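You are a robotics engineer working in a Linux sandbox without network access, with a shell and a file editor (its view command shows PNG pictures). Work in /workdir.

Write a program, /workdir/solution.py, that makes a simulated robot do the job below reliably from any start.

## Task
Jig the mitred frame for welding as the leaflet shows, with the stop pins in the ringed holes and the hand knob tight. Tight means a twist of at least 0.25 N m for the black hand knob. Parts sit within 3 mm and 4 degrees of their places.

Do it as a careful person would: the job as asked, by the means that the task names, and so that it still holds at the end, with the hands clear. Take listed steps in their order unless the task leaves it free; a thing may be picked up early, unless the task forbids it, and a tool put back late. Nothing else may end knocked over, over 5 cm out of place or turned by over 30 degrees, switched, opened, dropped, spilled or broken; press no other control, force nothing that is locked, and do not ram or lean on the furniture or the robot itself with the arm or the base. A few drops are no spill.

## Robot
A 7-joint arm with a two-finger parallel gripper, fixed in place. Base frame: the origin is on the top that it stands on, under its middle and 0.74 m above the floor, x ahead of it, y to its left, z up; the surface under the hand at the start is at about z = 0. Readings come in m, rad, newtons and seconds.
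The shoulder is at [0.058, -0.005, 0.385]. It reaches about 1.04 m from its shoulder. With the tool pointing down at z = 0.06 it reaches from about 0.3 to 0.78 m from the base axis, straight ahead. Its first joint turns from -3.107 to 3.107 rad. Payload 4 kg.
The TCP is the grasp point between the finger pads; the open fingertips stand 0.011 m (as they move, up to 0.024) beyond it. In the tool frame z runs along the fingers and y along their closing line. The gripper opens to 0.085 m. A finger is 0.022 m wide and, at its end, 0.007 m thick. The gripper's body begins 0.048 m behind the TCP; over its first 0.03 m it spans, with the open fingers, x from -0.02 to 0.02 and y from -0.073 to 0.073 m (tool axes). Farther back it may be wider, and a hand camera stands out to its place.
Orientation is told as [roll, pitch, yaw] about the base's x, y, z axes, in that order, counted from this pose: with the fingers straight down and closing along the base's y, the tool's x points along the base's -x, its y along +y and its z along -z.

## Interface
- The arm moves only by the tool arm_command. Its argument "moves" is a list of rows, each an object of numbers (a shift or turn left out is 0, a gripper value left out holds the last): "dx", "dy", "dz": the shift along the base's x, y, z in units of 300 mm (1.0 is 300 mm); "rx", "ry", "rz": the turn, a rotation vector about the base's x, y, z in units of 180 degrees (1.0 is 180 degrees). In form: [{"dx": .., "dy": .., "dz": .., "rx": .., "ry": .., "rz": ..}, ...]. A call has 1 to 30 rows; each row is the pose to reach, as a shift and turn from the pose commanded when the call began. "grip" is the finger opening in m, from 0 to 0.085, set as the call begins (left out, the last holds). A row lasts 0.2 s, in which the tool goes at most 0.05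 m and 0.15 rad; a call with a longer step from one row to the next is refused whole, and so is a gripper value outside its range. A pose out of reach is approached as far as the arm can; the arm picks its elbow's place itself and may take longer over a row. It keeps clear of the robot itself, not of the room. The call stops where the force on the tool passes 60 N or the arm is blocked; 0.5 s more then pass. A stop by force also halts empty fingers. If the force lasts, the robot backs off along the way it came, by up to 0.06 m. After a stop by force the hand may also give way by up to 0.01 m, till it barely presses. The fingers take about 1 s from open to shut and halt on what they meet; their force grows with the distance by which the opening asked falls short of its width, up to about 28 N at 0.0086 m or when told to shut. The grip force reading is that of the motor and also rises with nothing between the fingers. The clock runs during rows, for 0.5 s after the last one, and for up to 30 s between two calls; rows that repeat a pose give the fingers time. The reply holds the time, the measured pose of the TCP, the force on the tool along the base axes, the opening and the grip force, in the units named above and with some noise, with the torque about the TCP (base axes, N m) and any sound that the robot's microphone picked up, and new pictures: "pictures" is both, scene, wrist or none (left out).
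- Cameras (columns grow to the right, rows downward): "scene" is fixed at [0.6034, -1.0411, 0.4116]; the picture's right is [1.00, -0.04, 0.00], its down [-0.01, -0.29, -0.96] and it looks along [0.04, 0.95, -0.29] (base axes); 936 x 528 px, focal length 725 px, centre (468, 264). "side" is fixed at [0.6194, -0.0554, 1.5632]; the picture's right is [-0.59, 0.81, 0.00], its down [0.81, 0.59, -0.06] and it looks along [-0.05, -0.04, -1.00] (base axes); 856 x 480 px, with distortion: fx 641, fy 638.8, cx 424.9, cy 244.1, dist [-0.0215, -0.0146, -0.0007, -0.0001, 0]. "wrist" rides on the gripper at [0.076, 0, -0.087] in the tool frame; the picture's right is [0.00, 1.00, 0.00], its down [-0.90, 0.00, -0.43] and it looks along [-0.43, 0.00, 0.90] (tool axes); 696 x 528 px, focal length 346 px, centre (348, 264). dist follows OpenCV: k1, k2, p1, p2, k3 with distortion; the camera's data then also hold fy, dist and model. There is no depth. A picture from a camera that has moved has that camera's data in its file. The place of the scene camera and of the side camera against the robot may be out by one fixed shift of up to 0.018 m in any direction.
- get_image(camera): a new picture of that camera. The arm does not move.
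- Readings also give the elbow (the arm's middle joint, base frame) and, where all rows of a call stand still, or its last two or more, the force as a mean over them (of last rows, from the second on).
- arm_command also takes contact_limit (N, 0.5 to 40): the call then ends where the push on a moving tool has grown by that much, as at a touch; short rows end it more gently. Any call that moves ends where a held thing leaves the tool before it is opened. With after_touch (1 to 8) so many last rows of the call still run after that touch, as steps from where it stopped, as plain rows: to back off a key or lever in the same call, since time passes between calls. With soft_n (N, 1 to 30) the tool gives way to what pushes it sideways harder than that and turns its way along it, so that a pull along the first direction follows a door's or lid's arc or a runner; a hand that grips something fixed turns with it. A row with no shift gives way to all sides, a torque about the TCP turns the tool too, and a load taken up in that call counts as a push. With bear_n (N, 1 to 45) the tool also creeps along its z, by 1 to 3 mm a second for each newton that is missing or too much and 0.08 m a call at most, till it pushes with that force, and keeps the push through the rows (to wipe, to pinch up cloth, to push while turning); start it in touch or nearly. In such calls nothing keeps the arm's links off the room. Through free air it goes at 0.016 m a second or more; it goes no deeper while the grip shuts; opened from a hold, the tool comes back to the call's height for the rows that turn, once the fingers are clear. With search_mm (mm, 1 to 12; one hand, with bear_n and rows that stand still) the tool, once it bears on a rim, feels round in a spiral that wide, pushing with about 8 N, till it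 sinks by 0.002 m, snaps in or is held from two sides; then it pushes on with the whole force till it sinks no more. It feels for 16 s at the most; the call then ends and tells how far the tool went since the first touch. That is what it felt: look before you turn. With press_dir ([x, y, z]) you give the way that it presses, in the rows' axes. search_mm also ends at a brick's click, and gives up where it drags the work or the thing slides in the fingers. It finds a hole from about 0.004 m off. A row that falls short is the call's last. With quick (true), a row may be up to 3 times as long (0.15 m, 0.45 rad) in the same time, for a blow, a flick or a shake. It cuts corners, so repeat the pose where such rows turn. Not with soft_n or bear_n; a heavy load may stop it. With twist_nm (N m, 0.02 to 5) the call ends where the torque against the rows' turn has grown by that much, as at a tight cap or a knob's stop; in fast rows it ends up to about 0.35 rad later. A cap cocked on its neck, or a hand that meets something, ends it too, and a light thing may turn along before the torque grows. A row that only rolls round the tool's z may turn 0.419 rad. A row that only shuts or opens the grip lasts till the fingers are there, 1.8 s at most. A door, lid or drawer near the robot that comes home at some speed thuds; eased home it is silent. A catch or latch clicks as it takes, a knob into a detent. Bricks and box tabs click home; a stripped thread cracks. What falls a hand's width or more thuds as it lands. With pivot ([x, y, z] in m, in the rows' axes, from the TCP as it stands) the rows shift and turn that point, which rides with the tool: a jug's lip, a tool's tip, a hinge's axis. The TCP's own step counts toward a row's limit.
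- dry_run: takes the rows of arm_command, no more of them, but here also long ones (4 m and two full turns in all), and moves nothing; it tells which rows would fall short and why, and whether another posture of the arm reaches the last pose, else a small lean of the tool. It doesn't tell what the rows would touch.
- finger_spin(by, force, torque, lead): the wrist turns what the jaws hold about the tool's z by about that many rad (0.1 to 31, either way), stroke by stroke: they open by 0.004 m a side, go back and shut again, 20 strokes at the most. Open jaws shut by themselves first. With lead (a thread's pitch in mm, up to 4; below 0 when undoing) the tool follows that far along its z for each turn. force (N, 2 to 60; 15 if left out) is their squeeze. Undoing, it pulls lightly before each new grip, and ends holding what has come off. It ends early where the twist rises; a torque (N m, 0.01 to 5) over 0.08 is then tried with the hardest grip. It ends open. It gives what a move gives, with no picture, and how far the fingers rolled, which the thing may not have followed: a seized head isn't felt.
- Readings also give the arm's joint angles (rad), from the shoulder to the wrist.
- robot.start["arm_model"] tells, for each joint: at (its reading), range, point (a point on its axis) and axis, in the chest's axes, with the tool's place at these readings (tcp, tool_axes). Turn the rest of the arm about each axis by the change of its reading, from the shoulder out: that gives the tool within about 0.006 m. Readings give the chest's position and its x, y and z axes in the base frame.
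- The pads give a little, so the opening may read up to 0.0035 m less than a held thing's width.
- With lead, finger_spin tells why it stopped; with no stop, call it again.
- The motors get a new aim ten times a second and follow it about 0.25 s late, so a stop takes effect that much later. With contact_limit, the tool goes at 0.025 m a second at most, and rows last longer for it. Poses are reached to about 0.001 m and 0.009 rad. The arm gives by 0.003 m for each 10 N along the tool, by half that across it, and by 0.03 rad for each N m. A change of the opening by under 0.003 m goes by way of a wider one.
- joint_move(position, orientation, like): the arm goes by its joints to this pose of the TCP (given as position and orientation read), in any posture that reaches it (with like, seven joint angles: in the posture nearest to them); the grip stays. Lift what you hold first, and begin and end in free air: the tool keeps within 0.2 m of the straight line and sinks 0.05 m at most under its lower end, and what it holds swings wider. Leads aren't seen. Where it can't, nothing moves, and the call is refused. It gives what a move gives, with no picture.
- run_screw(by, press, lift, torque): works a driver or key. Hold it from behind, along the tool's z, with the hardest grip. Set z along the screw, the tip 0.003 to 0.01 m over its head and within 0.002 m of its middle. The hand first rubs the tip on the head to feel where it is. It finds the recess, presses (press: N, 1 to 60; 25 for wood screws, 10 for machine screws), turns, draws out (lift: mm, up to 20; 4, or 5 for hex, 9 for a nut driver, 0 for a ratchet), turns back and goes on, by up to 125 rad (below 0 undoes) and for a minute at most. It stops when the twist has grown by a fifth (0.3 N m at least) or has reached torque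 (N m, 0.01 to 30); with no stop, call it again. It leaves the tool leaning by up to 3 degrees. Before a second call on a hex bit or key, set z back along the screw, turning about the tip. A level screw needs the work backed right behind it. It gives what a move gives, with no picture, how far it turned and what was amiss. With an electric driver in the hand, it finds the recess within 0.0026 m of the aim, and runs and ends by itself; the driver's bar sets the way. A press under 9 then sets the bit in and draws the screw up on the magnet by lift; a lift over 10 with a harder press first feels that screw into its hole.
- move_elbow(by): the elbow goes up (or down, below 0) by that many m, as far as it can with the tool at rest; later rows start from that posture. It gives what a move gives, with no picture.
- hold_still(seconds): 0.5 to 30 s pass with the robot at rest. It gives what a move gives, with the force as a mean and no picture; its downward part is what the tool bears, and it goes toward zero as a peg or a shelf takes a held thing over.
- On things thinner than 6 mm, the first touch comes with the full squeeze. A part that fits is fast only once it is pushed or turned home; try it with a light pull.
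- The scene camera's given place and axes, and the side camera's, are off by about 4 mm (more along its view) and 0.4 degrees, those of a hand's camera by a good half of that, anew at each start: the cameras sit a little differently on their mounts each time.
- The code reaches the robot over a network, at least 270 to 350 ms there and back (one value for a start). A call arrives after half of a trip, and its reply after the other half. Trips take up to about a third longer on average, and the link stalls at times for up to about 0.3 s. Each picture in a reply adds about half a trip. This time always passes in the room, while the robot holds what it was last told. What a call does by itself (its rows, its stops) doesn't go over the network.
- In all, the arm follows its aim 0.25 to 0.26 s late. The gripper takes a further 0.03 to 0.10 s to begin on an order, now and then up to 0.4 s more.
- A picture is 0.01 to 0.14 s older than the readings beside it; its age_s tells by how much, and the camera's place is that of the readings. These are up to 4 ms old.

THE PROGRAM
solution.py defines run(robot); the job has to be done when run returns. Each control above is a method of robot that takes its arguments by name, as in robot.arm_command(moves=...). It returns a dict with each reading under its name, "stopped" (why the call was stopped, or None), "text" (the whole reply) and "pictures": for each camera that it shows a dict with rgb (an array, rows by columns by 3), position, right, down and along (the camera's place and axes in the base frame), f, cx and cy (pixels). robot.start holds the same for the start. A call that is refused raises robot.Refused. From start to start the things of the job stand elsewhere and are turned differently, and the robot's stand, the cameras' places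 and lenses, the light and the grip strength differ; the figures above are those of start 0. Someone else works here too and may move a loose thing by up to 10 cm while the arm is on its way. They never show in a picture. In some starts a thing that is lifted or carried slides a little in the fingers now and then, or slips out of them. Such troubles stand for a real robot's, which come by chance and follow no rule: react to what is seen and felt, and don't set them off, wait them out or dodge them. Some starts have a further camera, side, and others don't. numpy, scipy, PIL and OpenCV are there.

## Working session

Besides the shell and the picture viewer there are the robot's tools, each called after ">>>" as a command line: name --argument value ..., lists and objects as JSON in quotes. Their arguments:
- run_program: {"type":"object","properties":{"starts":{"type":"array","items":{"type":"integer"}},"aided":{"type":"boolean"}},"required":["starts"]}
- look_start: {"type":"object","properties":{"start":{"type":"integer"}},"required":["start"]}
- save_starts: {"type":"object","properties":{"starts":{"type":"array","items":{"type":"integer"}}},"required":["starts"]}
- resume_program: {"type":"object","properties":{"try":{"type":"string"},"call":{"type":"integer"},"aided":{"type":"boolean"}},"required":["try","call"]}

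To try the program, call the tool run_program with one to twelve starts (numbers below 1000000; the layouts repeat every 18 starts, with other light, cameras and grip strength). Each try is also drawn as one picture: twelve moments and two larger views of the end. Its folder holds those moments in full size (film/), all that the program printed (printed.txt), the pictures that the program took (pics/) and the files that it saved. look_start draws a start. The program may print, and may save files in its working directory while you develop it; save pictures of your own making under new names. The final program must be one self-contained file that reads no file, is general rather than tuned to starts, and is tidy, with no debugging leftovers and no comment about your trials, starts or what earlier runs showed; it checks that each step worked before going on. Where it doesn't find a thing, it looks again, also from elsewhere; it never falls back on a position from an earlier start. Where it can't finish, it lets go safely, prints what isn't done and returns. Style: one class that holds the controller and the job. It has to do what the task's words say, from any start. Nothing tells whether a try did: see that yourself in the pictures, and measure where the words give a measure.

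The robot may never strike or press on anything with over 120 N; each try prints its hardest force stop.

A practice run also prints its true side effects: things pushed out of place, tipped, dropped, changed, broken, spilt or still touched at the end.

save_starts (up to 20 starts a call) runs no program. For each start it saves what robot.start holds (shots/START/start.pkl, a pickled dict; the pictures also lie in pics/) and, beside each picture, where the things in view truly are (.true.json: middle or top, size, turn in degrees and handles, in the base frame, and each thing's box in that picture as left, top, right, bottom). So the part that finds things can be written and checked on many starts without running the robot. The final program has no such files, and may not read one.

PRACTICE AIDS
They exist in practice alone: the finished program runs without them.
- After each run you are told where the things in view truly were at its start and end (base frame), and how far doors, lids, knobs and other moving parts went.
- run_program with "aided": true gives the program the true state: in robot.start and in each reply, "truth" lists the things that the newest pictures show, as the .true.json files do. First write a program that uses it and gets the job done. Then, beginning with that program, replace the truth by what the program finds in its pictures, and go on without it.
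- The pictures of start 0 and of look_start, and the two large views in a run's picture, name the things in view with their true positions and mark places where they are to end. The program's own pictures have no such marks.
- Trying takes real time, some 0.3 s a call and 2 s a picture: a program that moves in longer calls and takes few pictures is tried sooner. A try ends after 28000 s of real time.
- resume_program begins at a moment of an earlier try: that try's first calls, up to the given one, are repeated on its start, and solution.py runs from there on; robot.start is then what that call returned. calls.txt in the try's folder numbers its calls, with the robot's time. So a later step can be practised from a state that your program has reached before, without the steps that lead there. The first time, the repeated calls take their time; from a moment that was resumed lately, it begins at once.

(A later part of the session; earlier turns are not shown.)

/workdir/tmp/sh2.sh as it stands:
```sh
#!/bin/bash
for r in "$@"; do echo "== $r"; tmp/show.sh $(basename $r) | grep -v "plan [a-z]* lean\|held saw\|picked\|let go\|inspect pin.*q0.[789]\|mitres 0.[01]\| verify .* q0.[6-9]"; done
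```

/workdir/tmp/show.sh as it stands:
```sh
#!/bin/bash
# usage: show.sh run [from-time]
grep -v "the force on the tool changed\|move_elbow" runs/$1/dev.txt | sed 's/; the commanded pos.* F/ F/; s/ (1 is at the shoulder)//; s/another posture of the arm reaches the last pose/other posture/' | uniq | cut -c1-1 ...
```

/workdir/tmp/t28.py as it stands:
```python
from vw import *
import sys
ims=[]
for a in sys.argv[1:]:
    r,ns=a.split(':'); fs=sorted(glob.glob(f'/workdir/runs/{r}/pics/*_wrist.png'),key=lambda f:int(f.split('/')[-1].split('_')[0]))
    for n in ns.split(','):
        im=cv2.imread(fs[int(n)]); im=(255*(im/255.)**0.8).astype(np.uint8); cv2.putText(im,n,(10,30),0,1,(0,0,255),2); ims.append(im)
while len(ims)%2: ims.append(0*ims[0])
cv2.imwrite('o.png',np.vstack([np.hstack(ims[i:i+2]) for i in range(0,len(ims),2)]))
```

>>> run_program --starts '[67,71]' --aided true

```text
start 67: the program ran to its end; ended at 1949 s after 1053 calls; force stops 0; side effects: none; picture: runs/027_start67/film.png
truly, at the start (base frame, m): stop pin middle [0.267, 0.239, 0.034], turned -45.0 degrees; stop pin middle [0.382, 0.135, 0.03], turned 13.0 degrees; stop pin middle [0.228, 0.307, 0.03], turned 57.0 degrees; stop pin middle [0.477, 0.385, 0.03], turned -162.0 degrees; stop pin middle [0.31, -0.113, 0.03], turned -28.0 degrees; stop pin middle [0.432, 0.288, 0.03], turned 91.0 degrees; long mitred tube middle [0.719, -0.296, 0.013], turned 46.0 degrees; long mitred tube middle [0.868, -0.308, 0.013], turned -156.0 degrees; short mitred tube middle [0.65, -0.161, 0.013], turned 25.0 degrees; short mitred tube middle [0.691, -0.251, 0.013], turned 39.0 degrees; red clamp bridge middle [0.191, 0.163, 0.017], turned -45.0 degrees; black hand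 knob middle [0.349, -0.164, 0.014], turned 0.0 degrees; fixture leaflet middle [0.735, 0.081, 0.133], turned -54.0 degrees
truly, at the end (base frame, m): stop pin middle [0.492, 0.11, 0.052], turned -75.0 degrees; stop pin middle [0.633, -0.031, 0.052], turned 53.0 degrees; stop pin middle [0.386, 0.075, 0.052], turned 14.0 degrees; stop pin middle [0.598, -0.138, 0.052], turned 131.0 degrees; stop pin middle [0.491, -0.173, 0.052], turned 74.0 degrees; stop pin middle [0.349, -0.032, 0.052], turned -56.0 degrees; long mitred tube middle [0.545, 0.021, 0.055], turned -45.0 degrees; long mitred tube middle [0.439, -0.085, 0.055], turned 135.0 degrees; short mitred tube middle [0.405, 0.056, 0.055], turned 46.0 degrees; short mitred tube middle [0.58, -0.121, 0.055], turned 45.0 degrees; red clamp bridge middle [0.492, -0.031, 0.072], turned -135.0 degrees; black hand knob middle [0.467, -0.065, 0.091], turned 60.0 degrees
the pin slipped from the fingers; trying again
the pin slipped from the fingers; trying again
the pin slipped from the fingers; trying again
the long slipped from the fingers; trying again
the short slipped from the fingers; trying again
the short slipped from the fingers; trying again
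the short slipped from the fingers; trying again
the short is no longer where it was; trying again
the bridge slipped from the fingers; trying again
the knob slipped from the fingers; trying again
EXC <run_path>._Abort: dev abort

start 71: the program ran to its end; ended at 1289 s after 657 calls; force stops 0; side effects: none; picture: runs/027_start71/film.png
truly, at the start (base frame, m): stop pin middle [0.26, 0.436, 0.03], turned 104.0 degrees; stop pin middle [0.354, 0.287, 0.03], turned -170.0 degrees; stop pin middle [0.487, 0.197, 0.03], turned -122.0 degrees; stop pin middle [0.101, 0.342, 0.03], turned 107.0 degrees; stop pin middle [0.236, 0.177, 0.03], turned 49.0 degrees; stop pin middle [0.565, 0.144, 0.03], turned 140.0 degrees; long mitred tube middle [0.717, -0.203, 0.013], turned 51.0 degrees; long mitred tube middle [0.793, -0.326, 0.013], turned -117.0 degrees; short mitred tube middle [0.668, -0.052, 0.013], turned 38.0 degrees; short mitred tube middle [0.516, -0.247, 0.013], turned 85.0 degrees; red clamp bridge middle [0.119, 0.229, 0.017], turned -46.0 degrees; black hand knob middle [0.351, 0.419, 0.014], turned 119.0 degrees
truly, at the end (base frame, m): stop pin middle [0.421, 0.18, 0.052], turned 68.0 degrees; stop pin middle [0.314, 0.145, 0.052], turned 174.0 degrees; stop pin middle [0.28, 0.039, 0.052], turned 124.0 degrees; stop pin middle [0.527, -0.067, 0.052], turned 30.0 degrees; stop pin middle [0.421, -0.103, 0.052], turned -18.0 degrees; stop pin middle [0.563, 0.039, 0.052], turned 146.0 degrees; long mitred tube middle [0.475, 0.091, 0.055], turned -45.0 degrees; long mitred tube middle [0.368, -0.014, 0.055], turned -45.0 degrees; short mitred tube middle [0.64, -0.048, 0.016], turned 40.0 degrees; short mitred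 tube middle [0.333, 0.127, 0.055], turned -135.0 degrees; red clamp bridge middle [0.119, 0.229, 0.017], turned -46.0 degrees; black hand knob middle [0.351, 0.419, 0.014], turned 119.0 degrees
the pin slipped from the fingers; trying again
the pin slipped from the fingers; trying again
the long slipped from the fingers; trying again
the short slipped from the fingers; trying again
the short slipped from the fingers; trying again
EXC <run_path>._Abort: dev abort
```

```bash
cd /workdir; tmp/sh2.sh runs/027_* | cut -c1-200
```

```text
== runs/027_start67
[  12.4 c4 v0]  unwound [-0.098, 0.51, 0.461, 1.496, -0.236, 1.192, -2.546]
[  79.4 c37 v14] survey 12 plate (491.5,-31.6,42.6) -44.96 mount [ 74.9   3.3 -84.4] ['stand', 'plate', 'leaflet', 'wall', 'rack', 'cradle', 'clutter'] [] lacks []
[ 111.0 c38 v14] laid out
[ 145.5 c60 v17] FORCED DROP pin (55.5,-126.1,50.8)
   TROUBLE the pin slipped from the fingers c61
[ 202.8 c92 v22] FORCED DROP pin (101.3,81.3,47.1)
   TROUBLE the pin slipped from the fingers c93
   TROUBLE the pin slipped from the fingers c183
      c184 arm_command {'contact_limit': 6} stopped in row 1: the held thing left the tool F [-0.2, 0.5, 0.1] w 0.0002
[ 372.7 c197 v39]  plan pin None err(0.6,0.0,-0.1) tilt 90/90
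[ 439.4 c235 v45]  plan pin None err(0.2,-0.3,-0.1) tilt 90/90
[ 546.5 c301 v55]  plan pin None err(0.3,-0.1,-0.1) tilt 90/90
[ 606.9 c330 v59] inspect pin (550.9,320.1,13.0) moved(-0.2,0.2,-0.1) q1.00 err(-0.3,0.3,0.9) tilt 90/90 known 12
[ 660.0 c361 v63] verified [0, 2, 2, 1, 1]
[ 670.3 c367 v65] inspect long (718.4,-295.4,13.1) moved(0.2,-0.0,-0.0) q0.79 err(0.2,0.7,0.1) tilt 0/0 dyaw -0.3 known 12
[ 694.4 c380 v66] FORCED DROP long (148.9,62.3,88.4)
   TROUBLE the long slipped from the fingers c381
[ 707.1 c389 v68]  mitres 0.25
[ 707.1 c389 v68] inspect long (605.9,-43.4,149.5) moved(44.5,-56.3,-86.9) q0.78 err(-20.1,-1.0,1.3) tilt 19/0 dyaw 4.8 known 12
[ 723.4 c395 v70] inspect long (650.5,-99.7,62.7) moved(-17.1,-2.9,-7.5) q0.68 err(1.4,-0.6,0.1) tilt 0/0 dyaw -0.2 known 12
[ 769.1 c424 v72]  check long BAD (-1.5,0.2,0.0) q0.98 err(-0.1,-0.5,0.1) tilt 0/0 dyaw 0.1
[ 780.2 c431 v74] inspect long (543.6,22.7,55.1) moved(-0.7,0.2,-0.0) q0.66 err(-0.7,-0.9,0.1) tilt 0/0 dyaw -0.1 known 12
[ 818.2 c455 v76]  check long OK (-0.1,-0.6,0.0) q0.99 err(-0.8,-0.7,0.1) tilt 0/0 dyaw 0.2
[ 828.8 c461 v78] inspect long (867.7,-306.9,13.1) moved(1.5,0.0,0.0) q0.90 err(-1.6,-0.5,0.1) tilt 0/0 dyaw -0.2 known 12
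[ 828.8 c461 v78]  plan long None err(-1.6,-0.5,0.1) tilt 0/0 dyaw -0.2
[ 850.6 c471 v79]  stroke side True (-56.4,70.2,0.0) lean [ 21.5   0.5 -28.6] at (95.8,30.7,20.6)
[ 850.6 c471 v79]  shoved long (-47.0,30.2,0.0) lean [ 21.1  -1.  -32.1]
[ 859.4 c477 v81] inspect long (822.3,-276.7,13.1) moved(32.6,8.4,-0.0) q0.67 err(0.1,0.3,0.1) tilt 0/0 dyaw 0.1 known 12
[ 907.9 c504 v83]  check long OK (0.2,0.3,-0.0) q0.90 err(0.9,0.4,0.1) tilt 0/0 dyaw 0.2
[ 918.4 c511 v85] verified [0, 0, 2, 1, 1]
[ 929.4 c518 v87] inspect short (648.9,-160.6,13.1) moved(1.6,0.4,-0.0) q0.73 err(0.8,0.5,0.1) tilt 0/0 dyaw 1.2 known 12
[ 981.6 c548 v89]  check short OK (0.2,-0.0,-0.0) q0.89 err(-0.7,0.2,0.1) tilt 0/0 dyaw -0.8
[ 994.7 c555 v91] inspect short (690.0,-251.3,13.1) moved(-0.3,0.1,0.0) q0.88 err(-1.1,0.7,0.1) tilt 0/0 dyaw 0.3 known 12
[1024.6 c568 v92] FORCED DROP short (157.6,-4.3,66.2)
   TROUBLE the short slipped from the fingers c569
[1037.0 c577 v94]  mitres 0.23
[1037.0 c577 v94] inspect short (591.5,-135.9,129.0) moved(9.9,-187.3,-115.8) q0.61 SIDE err(-0.4,0.9,0.1) tilt 0/90 dyaw -0.1 known 12
[1051.8 c583 v96] inspect short (601.4,-323.2,13.1) moved(-0.6,-1.1,-4.3) q0.46 SIDE err(-1.2,0.0,-4.2) tilt 0/90 dyaw -0.2 known 12
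[1051.8 c583 v96]  rolled False
      c600 arm_command {} stopped in row 21: the held thing left the tool F [-0.2, 0.1, 0.1] w 0.0002
   TROUBLE the short slipped from the fingers c600
[1102.3 c609 v99] inspect short (499.1,-380.7,44.7) moved(6.4,13.3,-31.5) q0.59 SIDE err(24.0,1.0,0.1) tilt 0/90 dyaw -0.1 known 12
[1118.3 c616 v101] inspect short (505.5,-367.4,13.1) moved(-11.3,-22.5,-3.7) q0.47 SIDE err(-1.1,0.3,-3.6) tilt 0/90 dyaw -0.0 known 12
[1118.3 c616 v101]  rolled False
[1173.2 c645 v104] inspect short (449.5,-279.6,9.7) moved(-1.3,1.8,3.4) q0.53 SIDE err(-1.4,0.6,0.1) tilt 0/90 dyaw 0.5 known 12
[1196.2 c651 v105]  stroke TOP True (-16.3,-28.7,0.0) lean [0.  0.  7.5] at (-0.0,-12.5,36.5)
[1196.2 c651 v105]  rolled True
[1204.8 c657 v107] inspect short (441.2,-289.9,13.1) moved(2.2,1.4,0.0) q0.65 err(0.1,0.6,0.1) tilt 0/180 dyaw -0.0 known 12
[1227.1 c671 v108] FORCED DROP short (140.8,-154.4,67.4)
   TROUBLE the short slipped from the fingers c672
[1239.2 c680 v110] inspect short (504.4,-211.7,127.9) moved(-75.2,-59.8,-114.7) q0.57 SIDE err(-0.5,0.4,0.1) tilt 0/90 dyaw -1.0 known 12
[1254.0 c686 v112] inspect short (429.2,-271.4,13.1) moved(-1.2,-0.1,-0.0) q0.51 SIDE err(-0.9,-0.7,0.1) tilt 0/90 dyaw -1.0 known 12
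[1271.4 c692 v113]  stroke TOP False (30.1,13.4,-0.0) lean [  0.    0.  -30.9] at (-0.0,12.5,36.5)
[1271.4 c692 v113]  rolled False
   TROUBLE the short is no longer where it was c695
[1285.3 c701 v116] inspect short (428.0,-271.5,13.1) moved(7.3,-87.0,-2.5) q0.56 SIDE err(1.1,-1.3,-2.3) tilt 0/90 dyaw -0.3 known 12
[1285.3 c701 v116]  rolled False
[1336.5 c729 v119] inspect short (300.4,-280.8,10.2) moved(0.9,2.2,-0.6) q0.57 SIDE err(-0.8,-1.0,-3.4) tilt 1/90 dyaw -0.6 known 12
[1336.5 c729 v119]  rolled False
[1400.4 c764 v122] inspect short (450.5,-280.3,10.3) moved(-2.1,-0.1,1.0) q0.51 SIDE err(1.2,1.1,-1.7) tilt 0/90 dyaw -0.2 known 12
[1400.4 c764 v122]  rolled False
[1448.6 c791 v125] inspect short (351.5,-331.0,12.2) moved(-0.2,0.6,-1.9) q0.54 SIDE err(-1.7,0.2,-2.7) tilt 1/90 dyaw 0.0 known 12
[1448.6 c791 v125]  rolled False
[1503.6 c819 v128] inspect short (501.9,-380.7,10.6) moved(-0.1,-0.1,2.6) q0.56 SIDE err(-1.3,0.6,0.1) tilt 0/90 dyaw -0.1 known 12
[1537.6 c829 v129]  stroke TOP True (-28.6,16.5,0.0) lean [  0.    0.  -79.1] at (-0.0,12.5,36.5)
[1537.6 c829 v129]  rolled True
[1546.8 c836 v131] inspect short (489.7,-373.8,13.1) moved(-0.4,3.2,-0.0) q0.89 err(-1.4,-0.5,0.1) tilt 0/180 dyaw -0.6 known 12
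[1590.7 c859 v133]  check short OK (-0.7,0.8,-0.0) q0.76 err(-1.4,-0.3,0.1) tilt 0/180 dyaw -0.3
[1600.5 c866 v135] verified [0, 0, 0, 1, 1]
[1612.4 c873 v137] inspect bridge (191.2,162.4,17.6) moved(0.4,0.5,-0.0) q0.97 err(0.5,-0.1,0.6) tilt 0/0 dyaw -0.1 known 12
[1640.9 c888 v138] FORCED DROP bridge (-155.7,-24.4,68.0)
   TROUBLE the bridge slipped from the fingers c889
[1653.4 c897 v140] inspect bridge (369.7,11.0,132.9) moved(-37.1,63.0,-87.1) q0.93 err(2.6,-2.0,2.9) tilt 27/27 dyaw -0.3 known 12
[1663.1 c903 v142] inspect bridge (332.6,74.0,45.9) moved(-1.4,0.5,-2.4) q0.95 err(1.3,-1.5,0.5) tilt 27/27 dyaw -0.5 known 12
[1715.6 c935 v145]  check bridge OK (1.3,-0.1,-0.0) q0.99 err(0.5,0.2,0.6) tilt 0/0 dyaw -0.3
[1723.9 c942 v147] verified [0, 0, 0, 0, 1]
[1734.0 c948 v149] inspect knob (349.5,-162.2,14.6) moved(-0.3,-2.2,-0.0) q0.94 err(0.2,-0.4,0.6) tilt 0/0 known 12
[1756.5 c960 v150] FORCED DROP knob (6.4,-43.7,77.2)
   TROUBLE the knob slipped from the fingers c961
[1770.2 c969 v152] inspect knob (486.2,-44.0,146.1) NOT FOUND known 11
[1776.0 c972 v152]  unwound [-0.632, 0.41, -0.201, 2.128, -0.468, 0.515, -0.037]
[1807.0 c988 v160] searched; lacks ['knob']
[1817.7 c991 v160]  unwound [-0.812, 0.419, 0.038, 1.543, -0.033, 0.712, 0.028]
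[1854.8 c1011 v170] searched; lacks ['knob']
[1868.6 c1014 v170]  unwound [-1.154, 0.199, -0.04, 2.039, 0.03, 0.302, -0.021]
[1899.9 c1030 v178] searched; lacks ['knob']
[1911.3 c1033 v178]  unwound [-0.817, 0.407, 0.037, 1.555, -0.026, 0.707, 0.023]
[1948.4 c1053 v188] searched; lacks ['knob']
Traceback (most recent call last):
  File "solution.py", line 1915, in run
    try: _run(_Robot(robot))
         ~~~~^^^^^^^^^^^^^^^
  File "solution.py", line 1841, in run
    FrameJigger(robot).run()
    ~~~~~~~~~~~~~~~~~~~~~~^^
  File "solution.py", line 1832, in run
    self.do_job()
    ~~~~~~~~~~~^^
  File "solution.py", line 1813, in do_job
    self.attempt(self.fetch, kind)
    ~~~~~~~~~~~~^^^^^^^^^^^^^^^^^^
  File "solution.py", line 1799, in attempt
    self.recover()
    ~~~~~~~~~~~~^^
  File "solution.py", line 1872, in g
    b = before(J, *a, **k) if before else None
        ~~~~~~^^^^^^^^^^^^
  File "solution.py", line 1903, in _guard
    if _LIMIT.seen > _LIMIT.troubles or J.scans >= _LIMIT.scans or J.reading['time_s'] > _LIMIT.time: raise _Abort('dev abort')
                                                                                                      ^^^^^^^^^^^^^^^^^^^^^^^^^
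<run_path>._Abort: dev abort

real 1870 cpu 271 calls 1053 views 188
== runs/027_start71
[  12.8 c4 v0]  unwound [0.426, 0.386, 0.789, 1.578, -0.281, 1.293, -2.737]
[  83.4 c37 v14] survey 12 plate (420.7,39.0,42.7) -44.95 mount [ 76.5  -1.9 -85.7] ['stand', 'plate', 'leaflet', 'wall', 'rack', 'cradle', 'clutter'] [] lacks []
[  83.4 c37 v14] laid out
[ 145.2 c56 v17] FORCED DROP pin (81.9,120.0,48.7)
   TROUBLE the pin slipped from the fingers c57
[ 257.3 c121 v26] FORCED DROP pin (-82.1,129.3,50.1)
   TROUBLE the pin slipped from the fingers c122
[ 283.7 c137 v30]  plan pin None err(-0.4,-0.0,-0.0) tilt 90/90
[ 298.1 c144 v32] inspect pin (352.6,287.3,42.5) moved(1.2,-1.2,-7.8) q0.57 err(-0.2,-0.9,4.7) tilt 180/0 known 12
[ 298.1 c144 v32]  plan pin None err(-0.2,-0.9,4.7) tilt 180/0
[ 477.2 c245 v46]  plan pin None err(-0.4,0.1,-0.0) tilt 90/90
[ 649.5 c332 v58] verified [0, 2, 2, 1, 1]
[ 662.5 c339 v60] inspect long (715.8,-203.0,13.2) moved(0.4,0.1,0.0) q0.77 err(-0.4,0.7,0.2) tilt 0/0 dyaw 0.2 known 12
[ 713.2 c366 v62]  check long OK (0.4,0.2,-0.0) q0.83 err(-1.3,-0.0,0.2) tilt 0/0 dyaw -0.4
[ 725.0 c372 v64] inspect long (791.7,-326.3,13.2) moved(1.3,0.1,0.0) q0.79 err(0.2,0.2,0.2) tilt 0/0 dyaw 0.1 known 12
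[ 725.0 c372 v64]  plan long None err(0.2,0.2,0.2) tilt 0/0 dyaw 0.1
[ 749.8 c382 v65]  stroke side True (-126.6,113.5,0.0) lean [ 21.5   0.2 -14.4] at (110.5,31.8,20.4)
[ 749.8 c382 v65]  shoved long (-73.7,51.5,0.0) lean [ 21.2  -0.9 -17.1]
[ 758.2 c388 v67] inspect long (719.4,-274.7,13.2) moved(11.2,12.0,-0.0) q0.64 err(0.7,0.6,0.2) tilt 0/0 dyaw -0.4 known 12
[ 779.1 c400 v68] FORCED DROP long (320.9,12.1,67.0)
   TROUBLE the long slipped from the fingers c401
[ 792.2 c409 v70] inspect long (592.3,-119.8,128.7) moved(73.3,-45.9,-115.5) q0.70 SIDE err(-1.2,1.5,0.2) tilt 0/90 dyaw -0.4 known 12
[ 808.5 c415 v72] inspect long (665.6,-165.7,13.2) moved(1.9,-0.7,0.0) q0.70 SIDE err(0.5,0.5,0.2) tilt 0/90 dyaw -0.7 known 12
[ 833.3 c421 v73]  stroke TOP True (-3.6,32.8,0.0) lean [ 0.   0.  20.6] at (0.0,12.5,36.5)
[ 833.3 c421 v73]  rolled True
[ 843.3 c427 v75] inspect long (665.9,-152.5,13.2) moved(-1.6,-3.0,-0.0) q0.78 err(-0.7,-0.4,0.2) tilt 0/180 dyaw -0.5 known 12
[ 897.9 c458 v77]  check long OK (-0.2,0.1,0.0) q0.75 err(-0.1,0.4,0.2) tilt 0/180 dyaw -0.2
[ 908.4 c465 v79] verified [0, 0, 2, 1, 1]
[ 920.7 c472 v81] inspect short (515.7,-247.0,13.2) moved(-1.3,-1.4,0.0) q0.69 err(-1.5,0.4,0.2) tilt 0/0 dyaw -0.4 known 12
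[ 946.5 c485 v82] FORCED DROP short (219.0,-88.2,66.7)
   TROUBLE the short slipped from the fingers c486
[ 960.0 c494 v84] inspect short (511.6,-153.5,128.8) moved(34.9,-59.2,-115.5) q0.64 SIDE err(-0.1,-0.9,0.2) tilt 0/90 dyaw 0.0 known 12
[ 975.3 c500 v86] inspect short (546.5,-212.7,13.2) moved(0.6,0.4,0.0) q0.68 SIDE err(0.3,-0.3,0.2) tilt 0/90 dyaw -0.0 known 12
[ 998.0 c506 v87]  stroke TOP True (16.5,28.6,-0.0) lean [ 0.   0.  -7.8] at (0.0,12.5,36.5)
[ 998.0 c506 v87]  rolled True
[1010.0 c513 v89] inspect short (554.1,-200.2,13.2) moved(-5.6,-5.2,-0.0) q0.74 err(-0.7,0.2,0.2) tilt 0/180 dyaw 0.0 known 12
[1053.7 c538 v91]  check short OK (0.5,-0.5,-0.0) q0.85 err(0.1,-0.1,0.2) tilt 0/180 dyaw -0.2
[1065.4 c544 v93] inspect short (666.2,-51.4,13.2) moved(0.5,-0.0,0.0) q0.78 err(-0.7,1.2,0.2) tilt 0/0 dyaw -0.4 known 12
[1086.5 c557 v94] FORCED DROP short (222.8,96.5,67.4)
   TROUBLE the short slipped from the fingers c558
[1099.8 c566 v96] inspect short (630.6,-47.2,129.0) NOT FOUND known 11
[1107.8 c569 v96]  unwound [-0.176, 0.482, -0.108, 2.311, -0.192, -0.234, 0.216]
[1140.5 c585 v104] searched; lacks ['short']
[1146.8 c588 v104]  unwound [-0.829, 0.414, 0.012, 1.538, -0.009, 0.724, 0.005]
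[1185.9 c608 v114] searched; lacks []
[1200.2 c614 v116] inspect short (634.5,-45.9,13.2) NOT FOUND known 11
[1210.0 c618 v116]  unwound [0.047, 0.656, 0.18, 2.288, 0.271, -0.389, -0.298]
[1242.7 c634 v124] searched; lacks ['short']
[1249.3 c637 v124]  unwound [-0.817, 0.408, 0.031, 1.559, -0.021, 0.703, 0.016]
[1288.7 c657 v134] searched; lacks []
Traceback (most recent call last):
  File "solution.py", line 1915, in run
    try: _run(_Robot(robot))
         ~~~~^^^^^^^^^^^^^^^
  File "solution.py", line 1841, in run
    FrameJigger(robot).run()
    ~~~~~~~~~~~~~~~~~~~~~~^^
  File "solution.py", line 1832, in run
    self.do_job()
    ~~~~~~~~~~~^^
  File "solution.py", line 1813, in do_job
    self.attempt(self.fetch, kind)
    ~~~~~~~~~~~~^^^^^^^^^^^^^^^^^^
  File "solution.py", line 1799, in attempt
    self.recover()
    ~~~~~~~~~~~~^^
  File "solution.py", line 1872, in g
    b = before(J, *a, **k) if before else None
        ~~~~~~^^^^^^^^^^^^
  File "solution.py", line 1903, in _guard
    if _LIMIT.seen > _LIMIT.troubles or J.scans >= _LIMIT.scans or J.reading['time_s'] > _LIMIT.time: raise _Abort('dev abort')
                                                                                                      ^^^^^^^^^^^^^^^^^^^^^^^^^
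<run_path>._Abort: dev abort

real 1249 cpu 158 calls 657 views 134
```

```bash
cd /workdir/tmp; python3 t28.py 027_start67:151,152 027_start71:95,96,115,116; python3 t37.py knob 027_start67:151-152 027_start67:153-160 | cut -c1-230;  python3 t37.py short 027_start71:95-96 027_start71:115-116 027_start71:97-104 | cut -c1-230
```

```text
027_start67:151-152 {'name': 'black hand knob', 'centre': [0.467, -0.065, 0.091], 'size': [0.041, 0.043, 0.028], 'yaw': 60.0, 'tilt': 0, 'foot_top_z': [0.077, 0.105]}
027_start67:153-160 {'name': 'black hand knob', 'centre': [0.467, -0.065, 0.091], 'size': [0.041, 0.043, 0.028], 'yaw': 60.0, 'tilt': 0, 'foot_top_z': [0.077, 0.105]}
  0.00 start [205.997 353.008 -74.359] zz 0.57 -> [205.997 353.008 -74.359] zz 0.57 share 0.00 seen 0.8 sup [0.921 0.948] over 0.00 admits True sup2 [0.921 0.948]
  0.00 start [205.997 358.008 -76.359] zz 1.00 -> [205.997 358.008 -76.359] zz 1.00 share 0.00 seen 0.7 sup [0.959 0.874] over 0.00 admits True sup2 [0.959 0.874]
  0.00 start [208.497 353.678 -74.359] zz 0.57 -> [208.497 353.678 -74.359] zz 0.57 share 0.00 seen 0.7 sup [0.946 0.907] over 0.00 admits True sup2 [0.946 0.907]
  0.00 start [205.997 358.008 -76.359] zz 1.00 -> [205.997 358.008 -76.359] zz 1.00 share 0.00 seen 0.6 sup [0.972 0.881] over 0.00 admits True sup2 [0.972 0.881]
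  0.00 start [205.997 358.008 -76.359] zz 1.00 -> [205.997 358.008 -76.359] zz 1.00 share 0.00 seen 0.6 sup [0.957 0.894] over 0.00 admits True sup2 [0.957 0.894]
  0.00 start [203.497 353.678 -74.359] zz 0.57 -> [203.497 353.678 -74.359] zz 0.57 share 0.00 seen 0.6 sup [0.937 0.968] over 0.00 admits True sup2 [0.937 0.968]
027_start71:95-96 {'name': 'short mitred tube', 'centre': [0.333, 0.127, 0.055], 'size': [0.173, 0.025, 0.025], 'yaw': -135.0, 'tilt': 180, 'foot_top_z': [0.042, 0.067]}
027_start71:115-116 {'name': 'short mitred tube', 'centre': [0.333, 0.127, 0.055], 'size': [0.173, 0.025, 0.025], 'yaw': -135.0, 'tilt': 180, 'foot_top_z': [0.042, 0.067]}
027_start71:97-104 {'name': 'short mitred tube', 'centre': [0.333, 0.127, 0.055], 'size': [0.173, 0.025, 0.025], 'yaw': -135.0, 'tilt': 180, 'foot_top_z': [0.042, 0.067]}
  0.24 start [ 311.997 -167.995  -41.761] zz 1.00 -> [ 303.64  -169.015  -41.761] zz 1.00 share 0.27 seen 3.5 sup [0.915 3.688] over 0.00 admits True sup2 [0.915 3.688]
  0.19 start [ 311.997 -167.995  -41.761] zz 1.00 -> [ 315.673 -160.219  -41.761] zz 1.00 share 0.22 seen 3.2 sup [0.872 3.406] over 0.00 admits True sup2 [0.872 3.406]
```

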